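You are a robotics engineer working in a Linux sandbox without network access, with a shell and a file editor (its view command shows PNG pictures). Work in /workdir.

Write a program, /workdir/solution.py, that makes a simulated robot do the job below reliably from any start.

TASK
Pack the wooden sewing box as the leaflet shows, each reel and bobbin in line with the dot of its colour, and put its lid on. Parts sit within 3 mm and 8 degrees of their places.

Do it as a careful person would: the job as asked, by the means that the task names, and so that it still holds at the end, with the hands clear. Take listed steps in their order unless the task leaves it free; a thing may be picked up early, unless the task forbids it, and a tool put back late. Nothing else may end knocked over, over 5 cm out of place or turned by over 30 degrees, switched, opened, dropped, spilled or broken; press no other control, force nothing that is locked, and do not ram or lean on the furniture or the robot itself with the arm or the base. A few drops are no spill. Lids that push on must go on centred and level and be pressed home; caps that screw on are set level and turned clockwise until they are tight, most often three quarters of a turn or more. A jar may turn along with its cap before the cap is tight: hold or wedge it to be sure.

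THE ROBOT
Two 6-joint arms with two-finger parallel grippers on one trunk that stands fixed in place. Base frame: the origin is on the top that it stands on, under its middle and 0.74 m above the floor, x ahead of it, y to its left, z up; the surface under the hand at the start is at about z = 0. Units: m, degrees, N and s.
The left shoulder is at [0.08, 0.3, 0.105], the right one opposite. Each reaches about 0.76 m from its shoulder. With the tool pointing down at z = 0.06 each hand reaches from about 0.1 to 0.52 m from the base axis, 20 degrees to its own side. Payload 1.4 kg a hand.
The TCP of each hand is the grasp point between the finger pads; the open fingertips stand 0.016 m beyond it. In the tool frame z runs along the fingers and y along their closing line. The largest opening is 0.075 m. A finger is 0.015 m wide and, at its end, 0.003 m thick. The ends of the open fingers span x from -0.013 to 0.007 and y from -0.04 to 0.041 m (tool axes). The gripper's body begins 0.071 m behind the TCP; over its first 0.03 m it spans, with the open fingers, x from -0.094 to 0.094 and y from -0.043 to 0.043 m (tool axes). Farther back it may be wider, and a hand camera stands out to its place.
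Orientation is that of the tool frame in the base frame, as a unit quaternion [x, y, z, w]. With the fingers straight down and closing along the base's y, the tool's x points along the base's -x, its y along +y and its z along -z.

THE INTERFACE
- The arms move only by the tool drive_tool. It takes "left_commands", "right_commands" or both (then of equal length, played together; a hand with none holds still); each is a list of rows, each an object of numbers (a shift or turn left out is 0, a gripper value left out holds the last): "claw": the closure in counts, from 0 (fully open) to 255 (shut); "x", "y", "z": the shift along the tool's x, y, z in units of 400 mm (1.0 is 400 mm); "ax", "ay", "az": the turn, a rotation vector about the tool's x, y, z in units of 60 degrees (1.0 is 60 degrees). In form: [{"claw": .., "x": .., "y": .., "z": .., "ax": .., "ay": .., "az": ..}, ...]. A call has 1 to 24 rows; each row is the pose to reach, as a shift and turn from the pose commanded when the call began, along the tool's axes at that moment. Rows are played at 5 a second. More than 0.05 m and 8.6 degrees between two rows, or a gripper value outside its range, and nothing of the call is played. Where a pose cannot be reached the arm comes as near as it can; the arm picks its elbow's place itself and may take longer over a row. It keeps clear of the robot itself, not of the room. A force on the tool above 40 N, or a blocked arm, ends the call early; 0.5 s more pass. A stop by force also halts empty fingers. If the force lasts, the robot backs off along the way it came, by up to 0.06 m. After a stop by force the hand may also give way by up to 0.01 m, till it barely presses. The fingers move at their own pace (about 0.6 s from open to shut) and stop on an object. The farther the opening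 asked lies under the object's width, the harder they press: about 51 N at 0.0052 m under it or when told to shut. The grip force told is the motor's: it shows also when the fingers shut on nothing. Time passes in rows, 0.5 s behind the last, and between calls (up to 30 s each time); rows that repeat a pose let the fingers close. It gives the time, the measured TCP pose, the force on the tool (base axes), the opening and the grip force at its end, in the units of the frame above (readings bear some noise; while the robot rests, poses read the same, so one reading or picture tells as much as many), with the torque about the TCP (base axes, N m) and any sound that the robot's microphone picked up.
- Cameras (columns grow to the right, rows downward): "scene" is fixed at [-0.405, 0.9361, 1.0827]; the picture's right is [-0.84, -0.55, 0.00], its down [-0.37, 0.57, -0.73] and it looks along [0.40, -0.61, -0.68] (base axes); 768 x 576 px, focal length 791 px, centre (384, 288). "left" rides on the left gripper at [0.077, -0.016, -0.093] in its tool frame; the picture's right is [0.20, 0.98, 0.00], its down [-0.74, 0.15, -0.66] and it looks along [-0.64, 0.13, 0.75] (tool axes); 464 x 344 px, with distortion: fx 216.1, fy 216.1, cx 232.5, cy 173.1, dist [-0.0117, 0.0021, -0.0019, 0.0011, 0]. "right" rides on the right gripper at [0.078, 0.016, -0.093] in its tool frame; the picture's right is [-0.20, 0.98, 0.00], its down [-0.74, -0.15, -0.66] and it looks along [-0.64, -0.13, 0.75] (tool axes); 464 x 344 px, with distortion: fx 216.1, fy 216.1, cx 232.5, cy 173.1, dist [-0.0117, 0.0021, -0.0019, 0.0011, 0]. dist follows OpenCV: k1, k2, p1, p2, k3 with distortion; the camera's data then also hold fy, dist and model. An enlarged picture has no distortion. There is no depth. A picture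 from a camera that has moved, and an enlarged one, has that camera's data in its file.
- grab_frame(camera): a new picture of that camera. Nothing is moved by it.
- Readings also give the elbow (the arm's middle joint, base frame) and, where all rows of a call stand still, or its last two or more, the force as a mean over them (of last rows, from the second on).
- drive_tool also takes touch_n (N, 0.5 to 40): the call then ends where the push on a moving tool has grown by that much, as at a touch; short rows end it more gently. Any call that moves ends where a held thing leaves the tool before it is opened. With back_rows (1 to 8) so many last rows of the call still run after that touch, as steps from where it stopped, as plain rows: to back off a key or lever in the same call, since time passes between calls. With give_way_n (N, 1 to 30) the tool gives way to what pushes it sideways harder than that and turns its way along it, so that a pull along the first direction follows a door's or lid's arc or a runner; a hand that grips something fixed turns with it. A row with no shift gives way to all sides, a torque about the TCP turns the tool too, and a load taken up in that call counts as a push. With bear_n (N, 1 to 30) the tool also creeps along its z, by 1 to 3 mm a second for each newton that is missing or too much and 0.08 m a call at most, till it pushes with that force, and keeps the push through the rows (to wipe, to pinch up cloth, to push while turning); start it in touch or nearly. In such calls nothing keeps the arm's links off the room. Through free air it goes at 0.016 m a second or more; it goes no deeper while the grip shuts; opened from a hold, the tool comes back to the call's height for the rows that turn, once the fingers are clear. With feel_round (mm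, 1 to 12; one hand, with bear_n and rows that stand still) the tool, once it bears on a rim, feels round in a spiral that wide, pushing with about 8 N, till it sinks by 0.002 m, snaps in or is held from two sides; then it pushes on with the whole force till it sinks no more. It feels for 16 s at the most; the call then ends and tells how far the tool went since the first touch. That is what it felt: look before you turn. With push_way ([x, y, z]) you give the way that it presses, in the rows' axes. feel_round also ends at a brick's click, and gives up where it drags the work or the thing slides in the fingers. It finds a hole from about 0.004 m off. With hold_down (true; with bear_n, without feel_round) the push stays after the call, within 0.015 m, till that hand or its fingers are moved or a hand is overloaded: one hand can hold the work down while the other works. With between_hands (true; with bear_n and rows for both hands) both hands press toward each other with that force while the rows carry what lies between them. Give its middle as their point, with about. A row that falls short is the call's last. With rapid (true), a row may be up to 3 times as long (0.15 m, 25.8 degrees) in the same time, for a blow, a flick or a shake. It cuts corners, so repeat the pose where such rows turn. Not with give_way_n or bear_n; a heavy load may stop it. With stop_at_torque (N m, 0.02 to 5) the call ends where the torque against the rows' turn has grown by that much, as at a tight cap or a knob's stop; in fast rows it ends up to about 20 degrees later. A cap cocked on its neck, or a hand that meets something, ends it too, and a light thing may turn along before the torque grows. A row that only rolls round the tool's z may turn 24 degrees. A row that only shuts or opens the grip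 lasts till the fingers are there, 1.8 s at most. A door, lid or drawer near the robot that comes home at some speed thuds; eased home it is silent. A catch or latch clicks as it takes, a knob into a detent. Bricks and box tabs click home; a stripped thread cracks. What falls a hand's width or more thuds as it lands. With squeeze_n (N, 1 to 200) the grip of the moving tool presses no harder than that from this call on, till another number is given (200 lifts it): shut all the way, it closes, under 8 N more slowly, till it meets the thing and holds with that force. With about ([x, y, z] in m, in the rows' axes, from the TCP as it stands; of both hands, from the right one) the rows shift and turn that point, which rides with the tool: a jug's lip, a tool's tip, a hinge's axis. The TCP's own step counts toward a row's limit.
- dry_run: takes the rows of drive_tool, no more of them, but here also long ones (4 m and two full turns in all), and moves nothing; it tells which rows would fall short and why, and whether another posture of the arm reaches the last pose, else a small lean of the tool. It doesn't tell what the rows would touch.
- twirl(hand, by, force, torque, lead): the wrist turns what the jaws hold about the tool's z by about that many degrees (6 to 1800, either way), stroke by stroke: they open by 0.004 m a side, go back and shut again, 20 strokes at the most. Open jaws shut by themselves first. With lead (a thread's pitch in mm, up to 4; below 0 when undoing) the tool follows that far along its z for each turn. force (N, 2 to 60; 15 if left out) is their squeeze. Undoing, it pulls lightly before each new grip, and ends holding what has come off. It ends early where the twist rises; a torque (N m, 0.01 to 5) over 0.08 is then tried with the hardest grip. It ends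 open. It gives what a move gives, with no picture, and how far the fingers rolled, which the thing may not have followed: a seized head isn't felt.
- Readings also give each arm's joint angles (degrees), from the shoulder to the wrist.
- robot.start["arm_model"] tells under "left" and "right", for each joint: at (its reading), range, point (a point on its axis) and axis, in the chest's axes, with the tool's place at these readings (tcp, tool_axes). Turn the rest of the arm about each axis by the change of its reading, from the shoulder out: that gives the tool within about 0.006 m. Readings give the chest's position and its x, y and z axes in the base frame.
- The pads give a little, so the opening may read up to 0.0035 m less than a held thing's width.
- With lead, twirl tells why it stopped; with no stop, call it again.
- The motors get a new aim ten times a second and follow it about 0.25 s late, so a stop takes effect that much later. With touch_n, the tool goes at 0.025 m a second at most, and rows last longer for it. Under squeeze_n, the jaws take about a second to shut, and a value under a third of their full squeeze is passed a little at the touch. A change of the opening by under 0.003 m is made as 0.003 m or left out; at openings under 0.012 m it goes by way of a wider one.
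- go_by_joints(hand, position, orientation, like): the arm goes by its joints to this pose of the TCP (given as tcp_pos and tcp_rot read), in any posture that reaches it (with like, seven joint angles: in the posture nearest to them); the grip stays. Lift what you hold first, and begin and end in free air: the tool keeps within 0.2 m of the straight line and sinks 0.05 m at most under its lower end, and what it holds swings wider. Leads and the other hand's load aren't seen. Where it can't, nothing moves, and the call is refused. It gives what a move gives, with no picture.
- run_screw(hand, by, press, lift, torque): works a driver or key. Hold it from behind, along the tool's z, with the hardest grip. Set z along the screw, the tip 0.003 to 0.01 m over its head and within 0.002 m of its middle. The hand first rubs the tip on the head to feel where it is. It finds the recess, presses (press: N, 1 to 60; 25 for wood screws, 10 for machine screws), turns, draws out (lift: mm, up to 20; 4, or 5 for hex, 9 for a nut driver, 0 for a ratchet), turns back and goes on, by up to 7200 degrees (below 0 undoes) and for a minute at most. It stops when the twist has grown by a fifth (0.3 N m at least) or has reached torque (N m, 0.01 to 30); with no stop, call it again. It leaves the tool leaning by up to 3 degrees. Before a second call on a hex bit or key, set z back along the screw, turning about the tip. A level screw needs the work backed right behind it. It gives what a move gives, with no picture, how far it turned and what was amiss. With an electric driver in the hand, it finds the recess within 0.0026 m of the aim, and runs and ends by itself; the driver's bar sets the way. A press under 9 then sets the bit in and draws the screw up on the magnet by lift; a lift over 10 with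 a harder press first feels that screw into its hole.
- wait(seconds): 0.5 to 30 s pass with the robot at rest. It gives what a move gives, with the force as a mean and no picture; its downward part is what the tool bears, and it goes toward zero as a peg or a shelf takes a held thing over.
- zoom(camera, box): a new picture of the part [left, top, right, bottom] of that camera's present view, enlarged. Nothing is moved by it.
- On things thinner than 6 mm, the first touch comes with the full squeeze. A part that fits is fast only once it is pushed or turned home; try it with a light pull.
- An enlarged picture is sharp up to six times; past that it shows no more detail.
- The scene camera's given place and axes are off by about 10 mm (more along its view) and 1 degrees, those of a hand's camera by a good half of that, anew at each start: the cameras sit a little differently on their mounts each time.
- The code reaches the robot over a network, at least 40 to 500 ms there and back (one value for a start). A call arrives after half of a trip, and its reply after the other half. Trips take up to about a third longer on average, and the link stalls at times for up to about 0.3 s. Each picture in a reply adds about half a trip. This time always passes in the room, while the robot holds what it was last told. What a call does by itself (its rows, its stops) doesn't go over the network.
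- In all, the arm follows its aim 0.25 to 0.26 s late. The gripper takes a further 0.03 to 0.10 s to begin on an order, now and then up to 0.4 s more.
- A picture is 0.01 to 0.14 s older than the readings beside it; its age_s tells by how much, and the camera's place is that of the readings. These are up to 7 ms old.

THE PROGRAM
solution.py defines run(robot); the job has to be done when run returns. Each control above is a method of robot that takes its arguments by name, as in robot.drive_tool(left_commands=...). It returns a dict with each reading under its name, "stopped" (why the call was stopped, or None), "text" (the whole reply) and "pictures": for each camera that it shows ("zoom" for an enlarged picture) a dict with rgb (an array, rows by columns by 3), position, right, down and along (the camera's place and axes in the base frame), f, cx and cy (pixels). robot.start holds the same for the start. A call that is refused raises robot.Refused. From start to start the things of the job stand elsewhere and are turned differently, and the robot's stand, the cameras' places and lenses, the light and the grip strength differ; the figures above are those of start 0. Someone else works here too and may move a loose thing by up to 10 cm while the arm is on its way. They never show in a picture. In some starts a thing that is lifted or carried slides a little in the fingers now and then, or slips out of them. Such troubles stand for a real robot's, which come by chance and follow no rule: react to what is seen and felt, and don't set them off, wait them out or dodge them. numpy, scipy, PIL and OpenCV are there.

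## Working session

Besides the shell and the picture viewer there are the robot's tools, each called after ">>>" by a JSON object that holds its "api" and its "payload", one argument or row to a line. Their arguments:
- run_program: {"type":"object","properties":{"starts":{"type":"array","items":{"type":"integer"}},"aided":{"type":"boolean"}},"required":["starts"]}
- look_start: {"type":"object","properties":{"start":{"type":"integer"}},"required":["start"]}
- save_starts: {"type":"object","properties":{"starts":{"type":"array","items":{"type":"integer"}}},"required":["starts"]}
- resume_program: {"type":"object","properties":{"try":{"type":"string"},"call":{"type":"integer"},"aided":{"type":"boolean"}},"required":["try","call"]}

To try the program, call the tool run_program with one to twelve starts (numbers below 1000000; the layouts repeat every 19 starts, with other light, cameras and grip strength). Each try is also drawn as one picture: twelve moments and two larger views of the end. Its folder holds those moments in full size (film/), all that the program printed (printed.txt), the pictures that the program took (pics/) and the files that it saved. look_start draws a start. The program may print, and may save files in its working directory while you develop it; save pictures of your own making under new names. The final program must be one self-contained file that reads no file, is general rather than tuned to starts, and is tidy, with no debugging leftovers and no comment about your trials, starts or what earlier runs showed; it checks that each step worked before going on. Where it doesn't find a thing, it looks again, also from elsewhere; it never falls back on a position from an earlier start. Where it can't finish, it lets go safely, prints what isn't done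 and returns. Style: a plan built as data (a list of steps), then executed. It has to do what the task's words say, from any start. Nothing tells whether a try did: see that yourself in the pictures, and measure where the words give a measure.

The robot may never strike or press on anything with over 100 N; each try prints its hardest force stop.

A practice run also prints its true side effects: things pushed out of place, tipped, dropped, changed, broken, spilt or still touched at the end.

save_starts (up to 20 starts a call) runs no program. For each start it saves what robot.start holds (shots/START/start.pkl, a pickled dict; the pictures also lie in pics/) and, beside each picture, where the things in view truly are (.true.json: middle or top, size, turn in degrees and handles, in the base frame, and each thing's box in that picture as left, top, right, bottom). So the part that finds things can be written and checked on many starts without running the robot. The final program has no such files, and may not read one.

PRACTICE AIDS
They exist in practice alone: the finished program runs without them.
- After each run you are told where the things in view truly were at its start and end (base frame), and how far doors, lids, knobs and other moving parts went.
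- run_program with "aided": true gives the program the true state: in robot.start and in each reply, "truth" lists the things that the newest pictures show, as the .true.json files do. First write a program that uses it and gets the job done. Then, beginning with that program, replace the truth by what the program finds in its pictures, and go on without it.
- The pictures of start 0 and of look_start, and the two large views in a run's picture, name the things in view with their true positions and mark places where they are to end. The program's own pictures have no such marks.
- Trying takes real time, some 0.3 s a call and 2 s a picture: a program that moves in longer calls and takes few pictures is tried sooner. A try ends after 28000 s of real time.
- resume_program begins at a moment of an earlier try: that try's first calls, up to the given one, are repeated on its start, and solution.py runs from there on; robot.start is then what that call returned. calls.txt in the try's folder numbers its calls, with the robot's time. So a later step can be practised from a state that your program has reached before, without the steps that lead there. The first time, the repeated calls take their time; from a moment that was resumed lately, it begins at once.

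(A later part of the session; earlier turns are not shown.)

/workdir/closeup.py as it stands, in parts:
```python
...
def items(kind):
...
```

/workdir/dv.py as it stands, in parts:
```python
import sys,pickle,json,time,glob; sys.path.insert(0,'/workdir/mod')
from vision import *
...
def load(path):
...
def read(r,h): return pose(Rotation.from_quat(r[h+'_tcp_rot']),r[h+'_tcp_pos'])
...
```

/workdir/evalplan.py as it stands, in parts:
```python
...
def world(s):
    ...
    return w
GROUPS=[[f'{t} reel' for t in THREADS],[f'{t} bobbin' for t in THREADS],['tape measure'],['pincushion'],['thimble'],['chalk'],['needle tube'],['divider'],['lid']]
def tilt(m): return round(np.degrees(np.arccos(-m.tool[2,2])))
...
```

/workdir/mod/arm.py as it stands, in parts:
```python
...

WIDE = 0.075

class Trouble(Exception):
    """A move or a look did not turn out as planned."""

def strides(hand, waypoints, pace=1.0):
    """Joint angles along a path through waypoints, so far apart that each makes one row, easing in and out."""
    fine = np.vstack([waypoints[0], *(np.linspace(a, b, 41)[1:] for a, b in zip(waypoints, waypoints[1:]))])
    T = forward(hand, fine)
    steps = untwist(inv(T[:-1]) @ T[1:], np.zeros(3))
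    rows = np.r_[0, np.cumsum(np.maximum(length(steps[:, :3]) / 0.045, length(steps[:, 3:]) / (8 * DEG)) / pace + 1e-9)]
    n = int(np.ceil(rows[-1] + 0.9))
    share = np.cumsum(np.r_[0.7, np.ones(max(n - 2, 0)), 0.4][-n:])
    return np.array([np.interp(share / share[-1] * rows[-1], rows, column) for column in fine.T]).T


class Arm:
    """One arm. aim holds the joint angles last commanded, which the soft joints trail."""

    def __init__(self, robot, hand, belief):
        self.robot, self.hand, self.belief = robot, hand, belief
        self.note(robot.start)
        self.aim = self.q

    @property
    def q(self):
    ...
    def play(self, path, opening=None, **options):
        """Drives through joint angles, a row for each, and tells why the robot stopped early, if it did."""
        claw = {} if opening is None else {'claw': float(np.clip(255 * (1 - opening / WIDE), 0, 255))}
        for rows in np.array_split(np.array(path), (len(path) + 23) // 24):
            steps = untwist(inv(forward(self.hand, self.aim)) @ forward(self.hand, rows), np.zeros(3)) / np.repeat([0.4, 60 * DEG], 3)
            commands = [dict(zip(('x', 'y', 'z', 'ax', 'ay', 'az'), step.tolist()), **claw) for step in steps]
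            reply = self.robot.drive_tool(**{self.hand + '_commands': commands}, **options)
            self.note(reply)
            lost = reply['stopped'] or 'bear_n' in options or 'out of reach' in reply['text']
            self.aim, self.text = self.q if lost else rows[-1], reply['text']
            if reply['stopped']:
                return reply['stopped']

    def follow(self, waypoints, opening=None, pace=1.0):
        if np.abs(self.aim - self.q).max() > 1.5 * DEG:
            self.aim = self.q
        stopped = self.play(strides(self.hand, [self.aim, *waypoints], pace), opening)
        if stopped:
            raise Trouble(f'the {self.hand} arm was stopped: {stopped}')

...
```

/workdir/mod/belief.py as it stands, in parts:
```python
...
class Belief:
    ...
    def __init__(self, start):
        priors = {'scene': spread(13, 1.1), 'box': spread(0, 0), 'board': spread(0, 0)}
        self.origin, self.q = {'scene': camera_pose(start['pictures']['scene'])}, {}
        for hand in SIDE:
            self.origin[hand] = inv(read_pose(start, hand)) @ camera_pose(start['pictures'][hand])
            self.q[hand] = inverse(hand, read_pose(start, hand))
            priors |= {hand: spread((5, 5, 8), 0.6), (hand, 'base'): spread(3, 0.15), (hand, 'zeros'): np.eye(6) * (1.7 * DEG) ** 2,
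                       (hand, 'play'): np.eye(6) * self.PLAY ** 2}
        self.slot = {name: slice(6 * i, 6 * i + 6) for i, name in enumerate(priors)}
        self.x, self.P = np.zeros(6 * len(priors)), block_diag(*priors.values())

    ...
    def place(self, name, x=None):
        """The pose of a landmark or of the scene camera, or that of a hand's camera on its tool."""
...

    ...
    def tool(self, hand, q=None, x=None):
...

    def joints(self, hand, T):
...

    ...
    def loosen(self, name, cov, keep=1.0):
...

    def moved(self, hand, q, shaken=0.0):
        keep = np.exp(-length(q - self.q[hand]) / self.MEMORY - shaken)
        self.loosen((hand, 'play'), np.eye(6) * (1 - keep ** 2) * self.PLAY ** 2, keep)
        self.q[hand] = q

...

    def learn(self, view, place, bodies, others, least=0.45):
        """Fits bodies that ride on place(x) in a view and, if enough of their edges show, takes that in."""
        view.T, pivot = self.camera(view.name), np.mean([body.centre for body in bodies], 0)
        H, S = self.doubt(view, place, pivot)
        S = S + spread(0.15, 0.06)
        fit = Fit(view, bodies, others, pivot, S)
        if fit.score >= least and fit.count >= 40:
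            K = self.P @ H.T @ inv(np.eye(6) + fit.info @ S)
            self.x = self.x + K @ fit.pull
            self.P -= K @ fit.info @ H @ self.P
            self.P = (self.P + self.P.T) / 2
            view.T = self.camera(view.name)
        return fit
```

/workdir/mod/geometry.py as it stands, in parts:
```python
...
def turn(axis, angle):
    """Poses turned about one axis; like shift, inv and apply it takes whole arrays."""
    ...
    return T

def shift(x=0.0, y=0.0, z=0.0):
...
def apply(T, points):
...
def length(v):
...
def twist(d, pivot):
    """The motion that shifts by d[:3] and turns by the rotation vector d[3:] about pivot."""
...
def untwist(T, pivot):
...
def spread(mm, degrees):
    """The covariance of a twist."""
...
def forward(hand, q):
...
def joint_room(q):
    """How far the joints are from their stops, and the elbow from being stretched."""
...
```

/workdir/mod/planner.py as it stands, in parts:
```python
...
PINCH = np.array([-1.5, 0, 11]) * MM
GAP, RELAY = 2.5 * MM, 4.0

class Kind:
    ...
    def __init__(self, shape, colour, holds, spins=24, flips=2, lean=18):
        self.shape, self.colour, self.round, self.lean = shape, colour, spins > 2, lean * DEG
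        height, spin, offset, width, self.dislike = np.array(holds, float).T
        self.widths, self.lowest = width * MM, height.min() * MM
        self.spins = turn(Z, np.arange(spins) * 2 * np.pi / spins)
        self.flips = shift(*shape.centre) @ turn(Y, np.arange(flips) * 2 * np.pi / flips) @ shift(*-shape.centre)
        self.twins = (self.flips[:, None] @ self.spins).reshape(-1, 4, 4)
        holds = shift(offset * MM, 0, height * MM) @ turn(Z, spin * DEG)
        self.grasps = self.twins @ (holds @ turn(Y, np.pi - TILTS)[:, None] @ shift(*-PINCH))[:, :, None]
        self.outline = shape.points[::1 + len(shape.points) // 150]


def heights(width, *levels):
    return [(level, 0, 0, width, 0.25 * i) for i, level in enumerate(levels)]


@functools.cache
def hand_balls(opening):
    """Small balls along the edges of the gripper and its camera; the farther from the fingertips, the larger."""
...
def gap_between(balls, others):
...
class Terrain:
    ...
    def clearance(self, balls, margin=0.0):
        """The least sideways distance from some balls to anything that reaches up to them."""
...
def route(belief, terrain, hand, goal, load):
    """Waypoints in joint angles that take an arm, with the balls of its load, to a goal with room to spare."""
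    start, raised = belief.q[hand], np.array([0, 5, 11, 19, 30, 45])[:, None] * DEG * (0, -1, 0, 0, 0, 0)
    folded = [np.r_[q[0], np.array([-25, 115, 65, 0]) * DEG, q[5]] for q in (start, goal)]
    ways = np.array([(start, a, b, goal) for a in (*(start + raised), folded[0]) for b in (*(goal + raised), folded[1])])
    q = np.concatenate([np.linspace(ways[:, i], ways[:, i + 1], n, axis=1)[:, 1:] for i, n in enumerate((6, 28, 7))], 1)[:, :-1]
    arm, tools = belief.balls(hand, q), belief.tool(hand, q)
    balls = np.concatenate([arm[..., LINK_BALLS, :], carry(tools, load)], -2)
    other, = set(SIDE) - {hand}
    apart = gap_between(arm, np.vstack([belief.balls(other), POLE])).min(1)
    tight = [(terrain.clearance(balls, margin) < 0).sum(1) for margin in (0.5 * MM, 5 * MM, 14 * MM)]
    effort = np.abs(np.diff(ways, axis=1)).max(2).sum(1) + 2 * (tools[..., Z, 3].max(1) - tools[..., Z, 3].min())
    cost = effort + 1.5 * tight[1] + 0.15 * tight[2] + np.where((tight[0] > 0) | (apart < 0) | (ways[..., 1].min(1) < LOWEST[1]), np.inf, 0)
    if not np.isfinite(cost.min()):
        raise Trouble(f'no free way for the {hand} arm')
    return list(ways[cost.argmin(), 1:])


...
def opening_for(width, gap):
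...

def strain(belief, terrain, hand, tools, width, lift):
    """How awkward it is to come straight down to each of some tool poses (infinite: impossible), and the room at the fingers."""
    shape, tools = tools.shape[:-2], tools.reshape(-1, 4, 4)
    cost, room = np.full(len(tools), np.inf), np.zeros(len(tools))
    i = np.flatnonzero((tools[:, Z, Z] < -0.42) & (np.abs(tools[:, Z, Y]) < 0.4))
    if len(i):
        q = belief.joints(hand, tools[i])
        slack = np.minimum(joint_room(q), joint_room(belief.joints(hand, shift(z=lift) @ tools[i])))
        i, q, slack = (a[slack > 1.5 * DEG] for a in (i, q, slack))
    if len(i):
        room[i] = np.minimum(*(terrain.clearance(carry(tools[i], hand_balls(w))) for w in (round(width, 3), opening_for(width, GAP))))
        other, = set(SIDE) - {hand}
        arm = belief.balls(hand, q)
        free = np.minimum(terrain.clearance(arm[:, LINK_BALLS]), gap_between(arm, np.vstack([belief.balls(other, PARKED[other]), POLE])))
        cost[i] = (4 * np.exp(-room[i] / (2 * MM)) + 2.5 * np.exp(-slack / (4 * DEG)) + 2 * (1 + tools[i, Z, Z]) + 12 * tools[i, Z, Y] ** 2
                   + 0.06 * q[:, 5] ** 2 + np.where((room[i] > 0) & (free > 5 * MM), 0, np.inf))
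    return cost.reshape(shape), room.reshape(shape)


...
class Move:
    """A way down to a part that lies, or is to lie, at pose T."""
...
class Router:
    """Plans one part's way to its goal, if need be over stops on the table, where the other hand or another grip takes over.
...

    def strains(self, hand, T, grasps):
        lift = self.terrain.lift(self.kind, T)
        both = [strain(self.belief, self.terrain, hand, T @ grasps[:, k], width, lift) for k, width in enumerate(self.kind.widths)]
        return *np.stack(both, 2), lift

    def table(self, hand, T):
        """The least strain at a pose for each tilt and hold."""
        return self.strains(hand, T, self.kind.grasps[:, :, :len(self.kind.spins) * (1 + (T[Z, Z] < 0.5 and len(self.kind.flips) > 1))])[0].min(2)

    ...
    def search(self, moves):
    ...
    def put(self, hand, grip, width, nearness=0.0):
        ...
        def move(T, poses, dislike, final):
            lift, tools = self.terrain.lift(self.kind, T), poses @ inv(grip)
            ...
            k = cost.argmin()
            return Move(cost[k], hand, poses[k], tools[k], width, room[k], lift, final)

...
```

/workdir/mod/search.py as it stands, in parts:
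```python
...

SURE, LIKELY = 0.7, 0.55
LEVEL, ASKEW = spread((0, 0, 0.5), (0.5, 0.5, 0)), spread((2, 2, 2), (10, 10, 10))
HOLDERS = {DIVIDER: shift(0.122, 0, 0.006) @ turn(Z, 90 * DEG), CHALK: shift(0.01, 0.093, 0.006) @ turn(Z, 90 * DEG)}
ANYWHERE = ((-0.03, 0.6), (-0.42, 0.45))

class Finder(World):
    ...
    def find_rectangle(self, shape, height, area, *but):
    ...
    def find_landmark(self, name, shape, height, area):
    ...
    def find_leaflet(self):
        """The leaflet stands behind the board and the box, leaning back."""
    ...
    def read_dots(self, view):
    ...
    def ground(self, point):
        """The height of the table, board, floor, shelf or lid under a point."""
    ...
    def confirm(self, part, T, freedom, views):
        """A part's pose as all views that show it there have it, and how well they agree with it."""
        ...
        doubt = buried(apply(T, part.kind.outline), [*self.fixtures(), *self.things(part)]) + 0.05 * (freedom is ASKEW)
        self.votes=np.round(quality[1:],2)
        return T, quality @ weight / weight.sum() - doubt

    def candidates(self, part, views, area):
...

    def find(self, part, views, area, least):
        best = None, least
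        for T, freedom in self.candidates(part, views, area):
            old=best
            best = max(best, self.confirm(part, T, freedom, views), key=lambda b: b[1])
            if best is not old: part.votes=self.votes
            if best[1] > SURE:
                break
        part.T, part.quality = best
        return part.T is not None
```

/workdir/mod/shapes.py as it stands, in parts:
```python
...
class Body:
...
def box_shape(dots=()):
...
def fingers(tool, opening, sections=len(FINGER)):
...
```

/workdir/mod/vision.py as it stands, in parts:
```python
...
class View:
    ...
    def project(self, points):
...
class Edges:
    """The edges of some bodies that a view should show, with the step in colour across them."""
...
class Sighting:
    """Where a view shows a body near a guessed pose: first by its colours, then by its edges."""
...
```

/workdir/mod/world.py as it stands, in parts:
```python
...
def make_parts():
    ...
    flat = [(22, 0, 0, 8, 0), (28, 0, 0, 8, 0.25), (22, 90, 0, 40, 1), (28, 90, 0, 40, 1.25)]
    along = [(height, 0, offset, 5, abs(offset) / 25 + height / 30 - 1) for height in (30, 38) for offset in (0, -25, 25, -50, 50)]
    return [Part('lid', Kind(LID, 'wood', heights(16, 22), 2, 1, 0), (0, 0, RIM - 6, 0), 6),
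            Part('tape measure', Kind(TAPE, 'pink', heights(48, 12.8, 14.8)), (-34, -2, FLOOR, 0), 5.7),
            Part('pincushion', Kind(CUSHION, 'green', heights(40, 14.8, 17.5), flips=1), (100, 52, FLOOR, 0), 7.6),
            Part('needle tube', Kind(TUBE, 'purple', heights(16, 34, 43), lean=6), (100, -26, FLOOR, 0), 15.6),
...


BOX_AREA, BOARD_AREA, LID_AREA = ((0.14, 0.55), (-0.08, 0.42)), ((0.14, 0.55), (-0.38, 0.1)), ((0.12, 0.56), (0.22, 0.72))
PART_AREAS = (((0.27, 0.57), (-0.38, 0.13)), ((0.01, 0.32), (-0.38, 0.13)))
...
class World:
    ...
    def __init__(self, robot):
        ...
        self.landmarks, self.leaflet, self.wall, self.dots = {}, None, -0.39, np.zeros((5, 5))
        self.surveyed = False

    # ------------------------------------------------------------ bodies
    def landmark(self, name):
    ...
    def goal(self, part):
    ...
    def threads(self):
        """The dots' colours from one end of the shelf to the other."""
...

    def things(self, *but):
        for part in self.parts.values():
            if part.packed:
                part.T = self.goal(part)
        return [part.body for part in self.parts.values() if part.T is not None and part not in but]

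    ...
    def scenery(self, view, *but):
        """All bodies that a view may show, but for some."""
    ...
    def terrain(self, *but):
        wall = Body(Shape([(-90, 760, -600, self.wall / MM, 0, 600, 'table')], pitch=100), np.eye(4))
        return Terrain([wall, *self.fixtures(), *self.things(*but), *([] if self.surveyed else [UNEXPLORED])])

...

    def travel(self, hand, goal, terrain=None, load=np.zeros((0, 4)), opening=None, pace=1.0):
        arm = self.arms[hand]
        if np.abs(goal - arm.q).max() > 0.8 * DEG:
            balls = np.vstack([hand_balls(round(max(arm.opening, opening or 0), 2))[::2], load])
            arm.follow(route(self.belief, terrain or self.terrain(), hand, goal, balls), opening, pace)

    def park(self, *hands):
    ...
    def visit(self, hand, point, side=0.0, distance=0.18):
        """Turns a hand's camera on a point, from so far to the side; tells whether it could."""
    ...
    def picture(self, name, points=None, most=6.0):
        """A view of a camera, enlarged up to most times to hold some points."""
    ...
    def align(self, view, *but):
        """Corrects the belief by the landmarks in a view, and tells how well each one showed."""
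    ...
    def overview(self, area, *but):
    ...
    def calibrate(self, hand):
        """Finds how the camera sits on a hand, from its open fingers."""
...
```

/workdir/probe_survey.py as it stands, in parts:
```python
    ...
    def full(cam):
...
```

View /workdir/v/a.png

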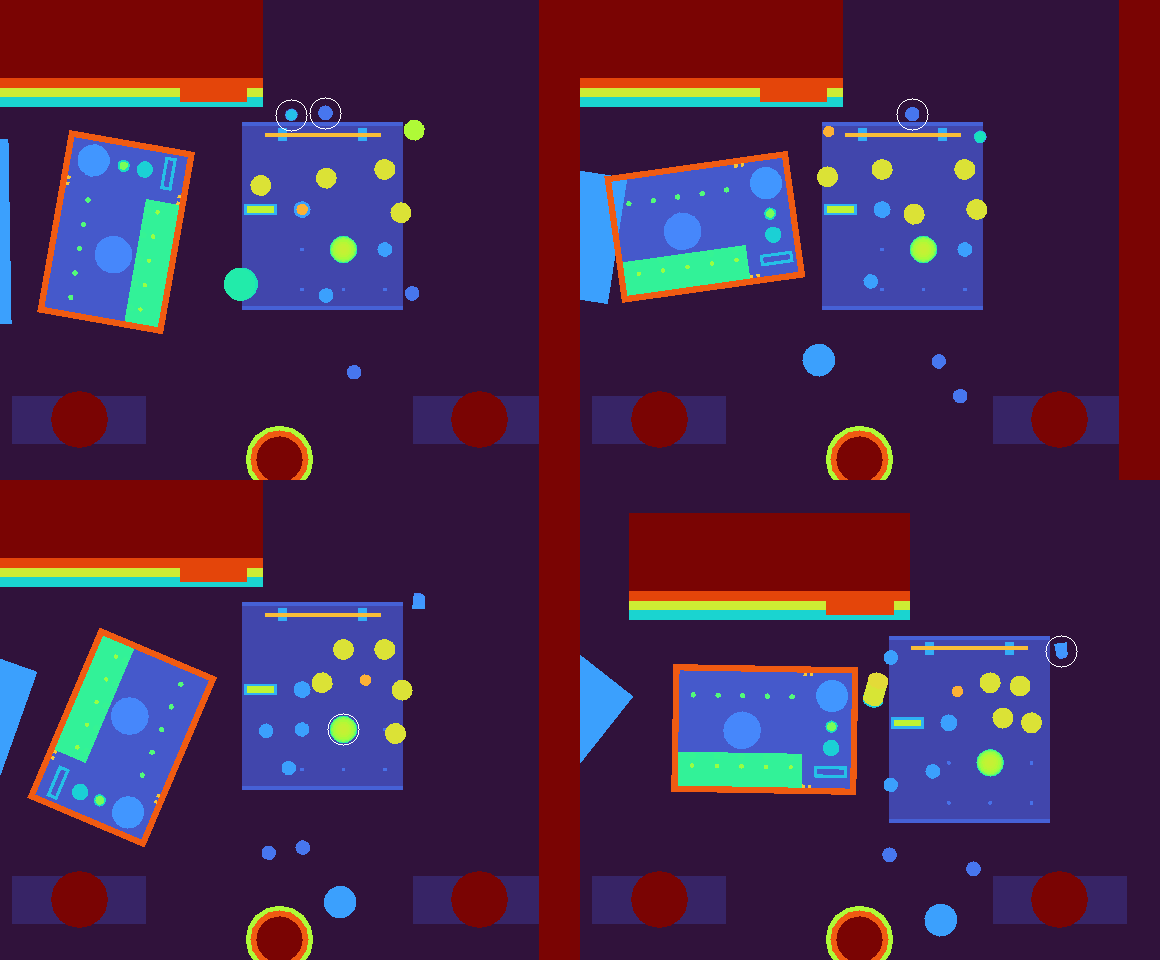

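```bash
cd /workdir; python - <<'E'
import re
def sub(f,a,b,n=1):
    s=open(f).read(); assert a in s,(f,a); open(f,'w').write(s.replace(a,b,n))
# ---- arm
s=open('mod/arm.py').read()
i=s.index('def strides'); j=s.index('class Arm')
s=s[:i]+'''def strides(hand, start, end, pace):
    """Joint angles from start to end, so far apart that each makes one row, easing in and out."""
    fine = np.linspace(start, end, 41)
    T = forward(hand, fine)
    steps = untwist(inv(T[:-1]) @ T[1:], np.zeros(3))
    rows = np.r_[0, np.cumsum(np.maximum(length(steps[:, :3]) / 0.045, length(steps[:, 3:]) / (8 * DEG)) / pace + 1e-9)]
    share = np.cumsum(np.r_[0.7, np.ones(int(rows[-1])), 0.3])
    return np.array([np.interp(share / share[-1] * rows[-1], rows, column) for column in fine.T]).T


'''+s[j:]
i=s.index('    def follow'); 
s=s[:i]+'''    def follow(self, waypoints, opening=None):
        """Drives through waypoints in joint angles, slowly on the first and the last leg."""
        self.aim = np.clip(self.aim, self.q - 2 * FRICTION, self.q + 2 * FRICTION)
        legs = zip([self.aim, *waypoints], waypoints, (0.5, 1, 0.5))
        self.play([q for a, b, pace in legs if np.abs(a - b).max() > 0.01 * DEG for q in strides(self.hand, a, b, pace)], opening)

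    def creep(self, T, step=12 * MM, opening=None, free=True, **options):
        """Moves the tool straight to T, aiming beyond it by what the joints' friction holds back."""
        d = untwist(T @ inv(self.tool), self.tool[:3, 3])
        n = int(max(length(d[:3]) / step, length(d[3:]) / (5 * DEG))) + 1
        path = self.belief.joints(self.hand, twist(d * np.arange(1, n + 1)[:, None] / n, self.tool[:3, 3]) @ self.tool)
        if joint_room(path).min() < -1.5 * DEG:
            raise Trouble(f'the {self.hand} arm cannot reach')
        at, lead, rows = self.q, np.clip(self.aim - self.q, -FRICTION, FRICTION), []
        for q in path:
            moving = np.abs(q - at) > 0.06 * DEG
            at, lead = np.where(moving, q, at), np.where(moving, FRICTION * np.sign(q - at), lead)
            rows.append(at + lead)
        self.play(rows, opening, **options)
        if free:
            self.aim = self.aim + 0.5 * (self.q - at)

    def grip(self, opening, **options):
        self.play([self.aim], opening, **options)
'''
s=s.replace("WIDE = 0.075","WIDE, FRICTION = 0.075, 0.27 * DEG")
s=s.replace('''"""Drives through joint angles, a row for each, and tells why the robot stopped early, if it did."""''','''"""Drives through joint angles, a row for each."""''')
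s=s.replace("                return reply['stopped']","                raise Trouble(f'the {self.hand} arm was stopped: {reply[\"stopped\"]}')")
s=s.replace('aim holds the joint angles last commanded, which the soft joints trail.','aim holds the joint angles that the motors pull toward, and that the joints trail by their friction.')
open('mod/arm.py','w').write(s)
# ---- belief
sub('mod/belief.py',"'board': spread(0, 0)}","'board': spread(0, 0), 'load': spread(0, 0)}")
sub('mod/belief.py',"def learn(self, view, place, bodies, others, least=0.45):","def learn(self, view, place, bodies, others, least=0.45, noise=spread(0.15, 0.06)):")
sub('mod/belief.py',"S = S + spread(0.15, 0.06)","S = S + noise")
sub('mod/belief.py',"""    def moved(self, hand, q, shaken=0.0):
        keep = np.exp(-length(q - self.q[hand]) / self.MEMORY - shaken)""","""    def moved(self, hand, q, shaken=0.0):
        way = length(q - self.q[hand])
        keep = np.exp(-way / self.MEMORY - 0.03 * (way > 0.05 * DEG) - shaken)""")
# ---- planner
sub('mod/planner.py',"GAP, RELAY = 2.5 * MM, 4.0","GAP, LET_GO, RELAY = 2.5 * MM, 1.5 * MM, 4.0")
sub('mod/planner.py',"""        self.outline = shape.points[::1 + len(shape.points) // 150]
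""","""        self.outline = shape.points[::1 + len(shape.points) // 150]

    def nearest(self, goal, T):
        \"\"\"The pose most like T in which the part looks the same as it does at goal.\"\"\"
        twins = goal @ self.twins
        best = twins[np.einsum('kij,ij', twins[:, :3, :3], T[:3, :3]).argmax()]
        R = best[:3, :3].T @ T[:3, :3]
        return best @ turn(Z, self.round * np.arctan2(R[Y, X] - R[X, Y], R[X, X] + R[Y, Y]))
""")
sub('mod/planner.py',"def strain(belief, terrain, hand, tools, width, lift):","def strain(belief, terrain, hand, tools, width, gap, lift):")
sub('mod/planner.py',"opening_for(width, GAP))))","opening_for(width, gap))))")
sub('mod/planner.py',"def strains(self, hand, T, grasps):","def strains(self, hand, T, grasps, gap=GAP):")
sub('mod/planner.py',"T @ grasps[:, k], width, lift)","T @ grasps[:, k], width, gap, lift)")
sub('mod/planner.py',"        return self.strains(hand, T, self.kind.grasps[:, :, :len(self.kind.spins) * (1 + (T[Z, Z] < 0.5 and len(self.kind.flips) > 1))])[0].min(2)",
"        grasps = self.kind.grasps[:, :, :len(self.kind.spins) * (1 + (T[Z, Z] < 0.5 and len(self.kind.flips) > 1))]\n        return self.strains(hand, T, grasps, LET_GO)[0].min(2)")
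sub('mod/planner.py',"hand, tools, width, lift)\n            cost","hand, tools, width, LET_GO, lift)\n            cost")
sub('mod/planner.py',"return Move(cost[k], hand, poses[k], tools[k], width, room[k], lift, final)","return Move(cost[k], hand, T, tools[k], width, room[k], lift, final)")
sub('mod/planner.py','''    apart = gap_between(arm, np.vstack([belief.balls(other), POLE])).min(1)
    tight = [(terrain.clearance(balls, margin) < 0).sum(1) for margin in (0.5 * MM, 5 * MM, 14 * MM)]
    effort = np.abs(np.diff(ways, axis=1)).max(2).sum(1) + 2 * (tools[..., Z, 3].max(1) - tools[..., Z, 3].min())
    cost = effort + 1.5 * tight[1] + 0.15 * tight[2] + np.where((tight[0] > 0) | (apart < 0) | (ways[..., 1].min(1) < LOWEST[1]), np.inf, 0)
''','''    tight = [terrain.clearance(balls, margin) < 0 for margin in (0.5 * MM, 6 * MM, 16 * MM)]
    struck = tight[0] | (gap_between(arm, np.vstack([belief.balls(other), POLE])) < 0)
    leaving = np.cumprod(struck, axis=1).astype(bool) & (np.arange(q.shape[1]) < 4)
    effort = np.abs(np.diff(ways, axis=1)).max(2).sum(1) + 2 * (tools[..., Z, 3].max(1) - tools[..., Z, 3].min())
    cost = effort + (4 * leaving + 1.5 * tight[1] + 0.15 * tight[2]).sum(1)
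    cost[(struck & ~leaving).any(1) | (ways[..., 1].min(1) < LOWEST[1])] = np.inf
''')
# ---- world
sub('mod/world.py',"heights(40, 14.8, 17.5)","heights(40, 17.5, 20.5, 14.8)")
sub('mod/world.py',"for offset in (0, -25, 25, -50, 50)]","for offset in (0, -25, 25, -50, 50, -68, 68)]")
sub('mod/world.py',"        self.surveyed = False\n","        self.surveyed, self.held, self.holder = False, None, None\n")
sub('mod/world.py',"""            if part.packed:
                part.T = self.goal(part)
""","""            if part.packed or part is self.held:
                part.T = self.goal(part) if part.packed else self.load()
""")
sub('mod/world.py',"    def things(self, *but):","""    def load(self, x=None):
        return self.belief.tool(self.holder, x=x) @ self.belief.place('load', x)

    def things(self, *but):""")
sub('mod/world.py',"*self.things(*but), *([] if","*self.things(self.held, *but), *([] if")
sub('mod/world.py',"""    def travel(self, hand, goal, terrain=None, load=np.zeros((0, 4)), opening=None, pace=1.0):
        arm = self.arms[hand]
        if np.abs(goal - arm.q).max() > 0.8 * DEG:
            balls = np.vstack([hand_balls(round(max(arm.opening, opening or 0), 2))[::2], load])
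            arm.follow(route(self.belief, terrain or self.terrain(), hand, goal, balls), opening, pace)
""","""    def travel(self, hand, goal, terrain=None, opening=None):
        arm = self.arms[hand]
        if np.abs(goal - arm.q).max() > 0.8 * DEG:
            balls = hand_balls(round(max(arm.opening, opening or 0), 2))[::2]
            if self.held and hand == self.holder:
                points = apply(self.belief.place('load'), self.held.kind.outline[::2])
                balls = np.vstack([balls, np.c_[points, np.full(len(points), MM)]])
            arm.follow(route(self.belief, terrain or self.terrain(), hand, goal, balls), opening)
""")
E
grep -n "pace\|load=" mod/*.py
```

```text
mod/arm.py:12:def strides(hand, start, end, pace):
mod/arm.py:14:    fine = np.linspace(start, end, 41)
mod/arm.py:17:    rows = np.r_[0, np.cumsum(np.maximum(length(steps[:, :3]) / 0.045, length(steps[:, 3:]) / (8 * DEG)) / pace + 1e-9)]
mod/arm.py:59:        self.play([q for a, b, pace in legs if np.abs(a - b).max() > 0.01 * DEG for q in strides(self.hand, a, b, pace)], opening)
mod/planner.py:112:    q = np.concatenate([np.linspace(ways[:, i], ways[:, i + 1], n, axis=1)[:, 1:] for i, n in enumerate((6, 28, 7))], 1)[:, :-1]
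mod/shapes.py:44:            a = np.linspace(0, 2 * np.pi, max(10, round(2 * np.pi * r / MM / pitch)), endpoint=False)
mod/shapes.py:218:DOME = [(23.5 + 18 * np.sin(a), 19.3 * np.cos(a)) for a in np.linspace(0, 88, 9) * DEG]
mod/vision.py:120:            index = index[np.linspace(0, len(index) - 1, most).astype(int)]
mod/vision.py:195:        pick = np.unique(np.linspace(0, len(edges.P) - 1, 350).astype(int))
mod/vision.py:217:        uv = view.project(body.centre) + np.dstack(np.meshgrid(*[np.linspace(-reach, reach, n)] * 2)).reshape(-1, 2)
mod/world.py:44:    return np.array([(x, y, height) for x in np.linspace(*area[0], n) for y in np.linspace(*area[1], n)])
```

```bash
cd /workdir; python - <<'E'
def sub(f,a,b,n=1):
    s=open(f).read(); assert a in s,(f,a); open(f,'w').write(s.replace(a,b,n))
sub('mod/planner.py',"enumerate((6, 28, 7))","enumerate((6, 36, 7))")
sub('mod/planner.py',"""    tight = [terrain.clearance(balls, margin) < 0 for margin in (0.5 * MM, 6 * MM, 16 * MM)]
""","""    from_ends = np.minimum(*(length(tools[..., :3, 3] - belief.tool(hand, end)[:3, 3]) for end in (start, goal)))
    tight = [terrain.clearance(balls, margin) < 0 for margin in (0.5 * MM, np.minimum(0.3 * from_ends + MM, 0.014)[..., None], 0.025)]
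""")
sub('mod/planner.py',"(4 * leaving + 1.5 * tight[1] + 0.15 * tight[2])","(4 * leaving + 2 * tight[1] + 0.03 * tight[2])")
s=open('mod/search.py').read()
s=s.replace("        self.votes=np.round(quality[1:],2)\n","")
i=s.index('    def find(self')
s=s[:i]+'''    def find(self, part, views, area, least):
        best = None, least
        for T, freedom in self.candidates(part, views, area):
            best = max(best, self.confirm(part, T, freedom, views), key=lambda b: b[1])
            if best[1] > SURE:
                break
        part.T = best[0]
        part.quality = best[1]  # dev
        return part.T is not None

    def glance(self, hand, point, side=0.0, distance=0.18):
        """A view of a point from a hand's camera, if that hand gets there."""
        if not self.visit(hand, point, side, distance):
            return []
        view = self.picture(hand)
        self.align(view)
        return [view]

    def survey(self):
        for arm in self.arms.values():
            arm.follow([arm.q - np.array([0, 20, 0, 0, 0, 0]) * DEG])
        self.park(*SIDE)
        for hand in SIDE:
            self.calibrate(hand)
        self.belief.learn(self.picture('scene'), lambda x: np.eye(4), [STAND], [TABLE, POSTS])
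        views = [self.find_landmark('box', box_shape(), RIM * MM, BOX_AREA)]
        self.find_landmark('board', BOARD, 6 * MM, BOARD_AREA)
        box, board = (self.belief.place(name)[:3, 3] for name in ('box', 'board'))
        self.wall = min(self.wall, board[Y] - 0.3)
        self.find_leaflet()
        self.parts['lid'].T = self.find_rectangle(LID, 0.018, LID_AREA)[0]
        views += self.glance('left', box) + self.glance('left', box, -0.8)
        for view in views:
            self.read_dots(view)
        self.landmarks['box'] = box_shape(self.threads())
        views = [self.overview(area) for area in PART_AREAS]
        for hand, x, y, side in (('left', 0, 0.08, 0), ('right', -0.1, 0, 0), ('right', 0.05, 0, 0.6), ('right', 0.03, -0.08, -0.4)):
            views += self.glance(hand, board + (x, y, 0), side)
        for least in (LIKELY + 0.05, LIKELY - 0.05):
            for part in self.parts.values():
                if part.T is None:
                    self.find(part, views, PARTS_AREA, least)
        self.surveyed = True
'''
s=s.replace("ANYWHERE = ","PARTS_AREA, ANYWHERE = ((0.01, 0.57), (-0.38, 0.13)), ")
s=s.replace("SURE, LIKELY = 0.7, 0.55","SURE, LIKELY = 0.66, 0.55")
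open('mod/search.py','w').write(s)
E
cat > mod/dev.py <<'E'
import time,pickle,numpy as np
from PIL import Image
np.set_printoptions(precision=1,suppress=True,linewidth=200)
def dev(*a):
    with open('dev.txt','a') as f: print(*a,file=f)
def keep(w,name):
    import copy
    c=copy.copy(w);c.robot=None;c.arms={h:copy.copy(a) for h,a in w.arms.items()}
    for a in c.arms.values(): a.robot=None
    c.lens={k:copy.copy(v) for k,v in w.lens.items()}
    for v in c.lens.values(): v.rgb=v.hidden=None;v.maps={}
    c.parts={n:(p.T,p.packed) for n,p in w.parts.items()};c.held=w.held and w.held.name
    c.landmarks=list(w.landmarks);c.leaflet=w.leaflet.T
    pickle.dump(c.__dict__,open(f'{name}.pkl','wb'))
def restore(w,path):
    from shapes import box_shape,BOARD,Body,LEAFLET
    d=pickle.load(open(path,'rb'));robot=w.robot;parts=w.parts
    w.__dict__.update(d);w.robot=robot;w.parts=parts
    for n,(T,k) in d['parts'].items(): parts[n].T,parts[n].packed=T,k
    w.held=d['held'] and parts[d['held']];w.landmarks=dict(box=box_shape(w.threads()),board=BOARD);w.leaflet=Body(LEAFLET,d['leaflet'])
    for a in w.arms.values(): a.robot=robot
class Counted:
    """numbers the calls like calls.txt"""
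    def __init__(s,r,n=0): s.r,s.n,s.start,s.Refused,s.t=r,n,r.start,r.Refused,0
    def __getattr__(s,k):
        def f(**a):
            s.n+=1;o=getattr(s.r,k)(**a);s.t=o.get('time',s.t);return o
        return f
def snap(w,view,bodies,name):
    import cv2
    from vision import Edges
    im=cv2.resize(np.clip(view.rgb,0,255).astype(np.uint8),None,fx=1.5,fy=1.5)
    for b in bodies:
        e=Edges(view,[b],[o for o in w.scenery(view) if o.shape is not b.shape])
        for u in view.project(e.P): cv2.circle(im,tuple(np.round(((u+.5)*1.5-.5)*16).astype(int).tolist()),8,(0,255,0),-1,cv2.LINE_AA,4)
    Image.fromarray(im).save(f'{w.robot.n:04d}_{name.replace(" ","_")}.jpg',quality=88)
E
cat > mod/skills.py <<'E'
from search import *
from dev import *  # dev

# ---------------------------------------------------------------- taking and placing

SQUEEZE = 25


def turned(cov, T):
    """The covariance of a twist, given in the axes of pose T, in the outer axes."""
    R = block_diag(T[:3, :3], T[:3, :3])
    return R @ cov @ R.T


def alike(A, B):
    d = untwist(A @ inv(B), B[:3, 3])
    return length(d[:3]) < 8 * MM and length(d[3:]) < 10 * DEG


class Packer(Finder):
    """Takes parts and sets them down under the hands' cameras."""

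    def router(self, part, goal):
        return Router(self.belief, self.terrain(part), part.kind, goal, part.T)

    def approach(self, move, opening=None):
        """Brings the tool to where it can come straight down."""
        if not np.isfinite(move.cost):
            raise Trouble('no grip fits')
        self.park(*set(SIDE) - {move.hand})
        self.travel(move.hand, self.belief.joints(move.hand, shift(z=move.lift) @ move.tool), opening=opening)

    def close_up(self, hand, *bodies):
        return self.picture(hand, np.vstack([b.centre + 1.5 * (b.corners - b.centre) for b in bodies]), 4.5)

    def study(self, part, hand):
        """Looks at a part from close by, and tells how far above its ground it seems to be."""
        self.align(self.picture(hand))
        view, shape = self.close_up(hand, part.body), part.kind.shape
        sighting = Sighting(view, part.body, self.scenery(view, part), part.kind.colour, spread((4, 4, 1.5), (4, 4, 4)))
        T, tilt = sighting.T, np.arccos(min(abs(sighting.T[Z, Z]), 1))
        dev('  study', f'{sighting.match:.2f} {sighting.score:.2f} {sighting.seen:.2f}', (T - part.T)[:3, 3] / MM, f'tilt {tilt / DEG:.1f}')
        part.T = T; snap(self, view, [part.body], 'study ' + part.name)  # dev
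        if sighting.quality < 0.45:
            raise Trouble(f'the {part.name} is not where it was')
        centre, level = apply(T, shape.centre), min(tilt, 90 * DEG - tilt) < 5 * DEG
        if tilt < 5 * DEG or part.kind.round:
            heading = T[:2, X if tilt < 5 * DEG else Z]
            pitch = np.arccos(np.clip(T[Z, Z], -1, 1))
            T = shift(*centre) @ turn(Z, np.arctan2(*heading[::-1])) @ turn(Y, np.round(pitch / (90 * DEG)) * 90 * DEG if level else pitch) @ shift(*-shape.centre)
        above = np.clip(apply(T, shape.points)[:, Z].min() - self.ground(centre), -4 * MM, 4 * MM) * level
        part.T = shift(z=-above) @ T
        return above

    def take(self, part, goal):
        move = self.router(part, goal).take(part.T)
        for _ in range(3):
            opening = opening_for(move.width, GAP + min(move.room / 2, 5 * MM))
            self.approach(move, opening)
            above = self.study(part, move.hand)
            last, move = move, self.router(part, goal).take(part.T, nearness=2.0)
            dev('  take', move.hand, f'cost {move.cost:.1f} room {move.room / MM:.1f} above {above / MM:.1f}')
            if move.hand == last.hand and alike(move.tool, last.tool):
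                break
        else:
            raise Trouble(f'no grip on the {part.name}')
        arm, tool = self.arms[move.hand], shift(z=above) @ move.tool
        opening = opening_for(move.width, GAP + min(move.room / 2, 5 * MM))
        arm.creep(shift(z=move.lift - 6 * MM) @ tool, opening=opening)
        arm.creep(tool)
        grip = inv(arm.tool) @ shift(z=above) @ part.T
        dev('  down', (arm.tool - tool)[:3, 3] / MM)
        arm.grip(0, squeeze_n=SQUEEZE)
        dev('  grip', arm.opening / MM, move.width / MM)
        if not -4.5 * MM < arm.opening - move.width < 1.5 * MM:
            arm.grip(opening)
            arm.creep(shift(z=move.lift) @ tool)
            raise Trouble(f'the fingers missed the {part.name}')
        self.held, self.holder, self.width = part, move.hand, move.width
        self.belief.put('load', shift(y=-apply(grip, part.kind.shape.centre)[Y]) @ grip, spread(0, 0))
        arm.creep(shift(z=move.lift) @ tool)
        self.check_load(self.close_up(self.holder, Body(part.kind.shape, self.load())))

    def check_load(self, view):
        """Measures how the part sits in the fingers."""
        part, before = self.held, self.load()
        cov = turned(spread((2, 0.5, 2), (1.5, 4, 1.5)), view.tool)
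        sighting = Sighting(view, Body(part.kind.shape, before), self.scenery(view, part), part.kind.colour, cov)
        d = untwist(inv(view.tool) @ sighting.T @ inv(before) @ view.tool, apply(inv(view.tool) @ before, part.kind.shape.centre))
        dev('  load', f'{sighting.match:.2f} {sighting.score:.2f} {sighting.seen:.2f}', d[:3] / MM, d[3:] / DEG)
        if sighting.quality > 0.45:
            self.belief.put('load', inv(view.tool) @ sighting.T, spread(0, 0))

    def over(self, move, height):
        """The tool's pose that holds the part so high over where it is to rest."""
        grip = self.belief.place('load')
        return shift(z=height) @ self.held.kind.nearest(self.goal(self.held), move.tool @ grip) @ inv(grip)

    def put(self, goal):
        part, arm = self.held, self.arms[self.holder]
        move = self.router(part, goal).put(self.holder, self.belief.place('load'), self.width)
        dev('  put', f'cost {move.cost:.1f} room {move.room / MM:.1f}', move.final)
        self.approach(move)
        if move.final:
            self.insert(move)
        else:
            arm.creep(shift(z=4 * MM) @ move.tool)
            arm.creep(shift(z=-1.5 * MM) @ move.tool, 2 * MM, free=False)
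        tool = arm.tool
        arm.grip(opening_for(move.width, LET_GO + min(move.room / 2, 4 * MM)))
        self.held, part.packed, part.T = None, move.final, move.T
        arm.creep(shift(z=move.lift) @ tool)

    def insert(self, move):
        part, arm, catch = self.held, self.arms[self.holder], self.held.catch * MM
        self.belief.loosen('box', spread((0.7, 0.7, 0), (0, 0, 0.2)))
        dev('  wide', self.align(self.picture(self.holder)))
        for k, height in enumerate((0.01, 0.005, 0.003, 0.003, 0.003, 0.003)):
            arm.creep(self.over(move, catch + height))
            view = self.close_up(self.holder, Body(part.kind.shape, self.load()), Body(part.kind.shape, self.goal(part)))
            before = arm.tool
            score = self.align(view)
            self.check_load(view)
            miss = apply(arm.tool @ inv(self.over(move, catch + height)), self.goal(part)[:3, 3] + (0, 0, catch)) - self.goal(part)[:3, 3] - (0, 0, catch)
            dev('  miss', miss / MM, 'seen', (arm.tool - before)[:3, 3] / MM, score)
            if k and length(miss[:2]) < 0.6 * MM:
                break
        snap(self, view, [self.landmark('box'), part.body], 'insert ' + part.name)  # dev
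        for height in sorted({max(catch - 7 * MM, 0), 0}, reverse=True):
            tool = self.over(move, height)
            arm.creep(tool, 3 * MM if height else 6 * MM, free=False)
            dev('  in', (arm.tool - tool)[:3, 3] / MM, arm.force)
E
cat > solution.py <<'E'
import sys,pickle,time; sys.path.insert(0,'/workdir/mod')
from skills import *
def run(robot):
    robot=Counted(robot);w=Packer(robot);t0=time.time()
    w.survey();keep(w,f'state{robot.n}')
    dev('survey',robot.n,robot.t,round(time.time()-t0),{n:p.T is not None and round(getattr(p,'quality',0),2) for n,p in w.parts.items()})
    for n in ('red reel','blue reel','black reel','red bobbin','yellow bobbin','tape measure'):
        p=w.parts[n]
        for k in range(3):
            dev(n,robot.n,robot.t,round(time.time()-t0))
            w.take(p,w.goal(p));w.put(w.goal(p))
            if p.packed: break
        keep(w,f'state{robot.n}')
    w.park(*SIDE)
E
python -c "
import sys; sys.path.insert(0,'mod'); import skills"
```

```text
(no output)
```

>>> {"api": "run_program", "payload": {
  "starts": [0,3]
}}

```text
start 0: the program ran to its end; ended at 385 s after 244 calls; force stops 0; side effects: none; picture: runs/011_start0/film.png
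truly, at the start (base frame, m): wooden sewing box middle [0.365, 0.13, 0.034], turned -90.0 degrees; cotton reel middle [0.512, -0.3, 0.022], turned -55.0 degrees; plastic bobbin middle [0.106, -0.069, 0.006], turned 118.0 degrees; cotton reel middle [0.375, -0.258, 0.028], turned -90.0 degrees; plastic bobbin middle [0.381, -0.162, 0.012], turned 155.0 degrees; cotton reel middle [0.415, -0.055, 0.028], turned 77.0 degrees; plastic bobbin middle [0.266, -0.224, 0.012], turned -117.0 degrees; cotton reel middle [0.414, -0.109, 0.028], turned 5.0 degrees; cotton reel middle [0.435, -0.258, 0.028], turned -90.0 degrees; plastic bobbin middle [0.315, -0.258, 0.012], turned -90.0 degrees; pink tape measure middle [0.275, -0.077, 0.015], turned 57.0 degrees; green pincushion middle [0.315, -0.196, 0.026], turned -90.0 degrees; purple needle tube middle [0.393, -0.208, 0.032], turned 159.0 degrees; blue marking chalk middle [0.375, -0.072, 0.026], turned -90.0 degrees; wooden divider middle [0.487, -0.165, 0.031], turned 0.0 degrees; sewing box lid middle [0.333, 0.403, 0.024], turned 179.0 degrees
truly, at the end (base frame, m): wooden sewing box middle [0.365, 0.13, 0.034], turned -90.0 degrees; cotton reel middle [0.512, -0.3, 0.022], turned -55.0 degrees; plastic bobbin middle [0.106, -0.069, 0.006], turned 118.0 degrees; cotton reel middle [0.415, 0.202, 0.03], turned -30.0 degrees; plastic bobbin middle [0.381, -0.162, 0.012], turned 155.0 degrees; cotton reel middle [0.415, 0.164, 0.03], turned 80.0 degrees; plastic bobbin middle [0.309, 0.165, 0.043], turned -59.0 degrees; cotton reel middle [0.415, 0.127, 0.03], turned -39.0 degrees; cotton reel middle [0.435, -0.258, 0.028], turned -90.0 degrees; plastic bobbin middle [0.305, 0.093, 0.043], turned 165.0 degrees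; pink tape measure middle [0.362, 0.164, 0.017], turned 122.0 degrees; green pincushion middle [0.315, -0.196, 0.026], turned -90.0 degrees; brass thimble middle [0.335, -0.035, 0.011], turned -16.0 degrees; purple needle tube middle [0.393, -0.208, 0.032], turned 159.0 degrees; blue marking chalk middle [0.375, -0.072, 0.026], turned -90.0 degrees; wooden divider middle [0.487, -0.165, 0.031], turned 0.0 degrees
/workdir/mod/planner.py:87: RuntimeWarning: overflow encountered in multiply
  self.maps[k] = np.minimum(free * 3, 255).astype(np.uint8).ravel()

start 3: the program crashed; ended at 171 s after 103 calls; force stops 0; side effects: none; picture: runs/011_start3/film.png
truly, at the start (base frame, m): wooden sewing box middle [0.392, 0.233, 0.034], turned -89.0 degrees; cotton reel middle [0.522, -0.092, 0.022], turned 2.0 degrees; plastic bobbin middle [0.3, -0.195, 0.006], turned 71.0 degrees; cotton reel middle [0.349, -0.156, 0.028], turned -169.0 degrees; plastic bobbin middle [0.323, 0.024, 0.012], turned 91.0 degrees; cotton reel middle [0.435, 0.028, 0.028], turned -90.0 degrees; plastic bobbin middle [0.081, -0.132, 0.006], turned -105.0 degrees; cotton reel middle [0.435, -0.034, 0.028], turned -90.0 degrees; plastic bobbin middle [0.187, 0.032, 0.006], turned -115.0 degrees; cotton reel middle [0.39, -0.094, 0.028], turned 174.0 degrees; plastic bobbin middle [0.338, -0.044, 0.012], turned -122.0 degrees; pink tape measure middle [0.124, -0.021, 0.009], turned -153.0 degrees; green pincushion middle [0.315, -0.096, 0.026], turned -90.0 degrees; brass thimble middle [0.418, 0.066, 0.011], turned -17.0 degrees; purple needle tube middle [0.451, -0.096, 0.032], turned 14.0 degrees; blue marking chalk middle [0.375, 0.028, 0.026], turned -90.0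 degrees
truly, at the end (base frame, m): wooden sewing box middle [0.392, 0.233, 0.034], turned -89.0 degrees; cotton reel middle [0.522, -0.092, 0.022], turned 2.0 degrees; plastic bobbin middle [0.3, -0.195, 0.006], turned 71.0 degrees; cotton reel middle [0.441, 0.305, 0.03], turned 174.0 degrees; plastic bobbin middle [0.323, 0.024, 0.012], turned 91.0 degrees; cotton reel middle [0.442, 0.267, 0.03], turned -50.0 degrees; plastic bobbin middle [0.081, -0.132, 0.006], turned -105.0 degrees; cotton reel middle [0.442, 0.231, 0.03], turned -140.0 degrees; plastic bobbin middle [0.187, 0.032, 0.006], turned -115.0 degrees; cotton reel middle [0.39, -0.094, 0.028], turned 174.0 degrees; plastic bobbin middle [0.338, -0.044, 0.012], turned -122.0 degrees; pink tape measure middle [0.124, -0.021, 0.009], turned -153.0 degrees; green pincushion middle [0.315, -0.096, 0.026], turned -90.0 degrees; brass thimble middle [0.418, 0.066, 0.011], turned -17.0 degrees; purple needle tube middle [0.451, -0.096, 0.032], turned 14.0 degrees; blue marking chalk middle [0.375, 0.028, 0.026], turned -90.0 degrees
Traceback (most recent call last):
  File "solution.py", line 11, in run
    w.take(p,w.goal(p));w.put(w.goal(p))
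    ~~~~~~^^^^^^^^^^^^^
  File "/workdir/mod/skills.py", line 78, in take
    raise Trouble(f'the fingers missed the {part.name}')
arm.Trouble: the fingers missed the red bobbin
```

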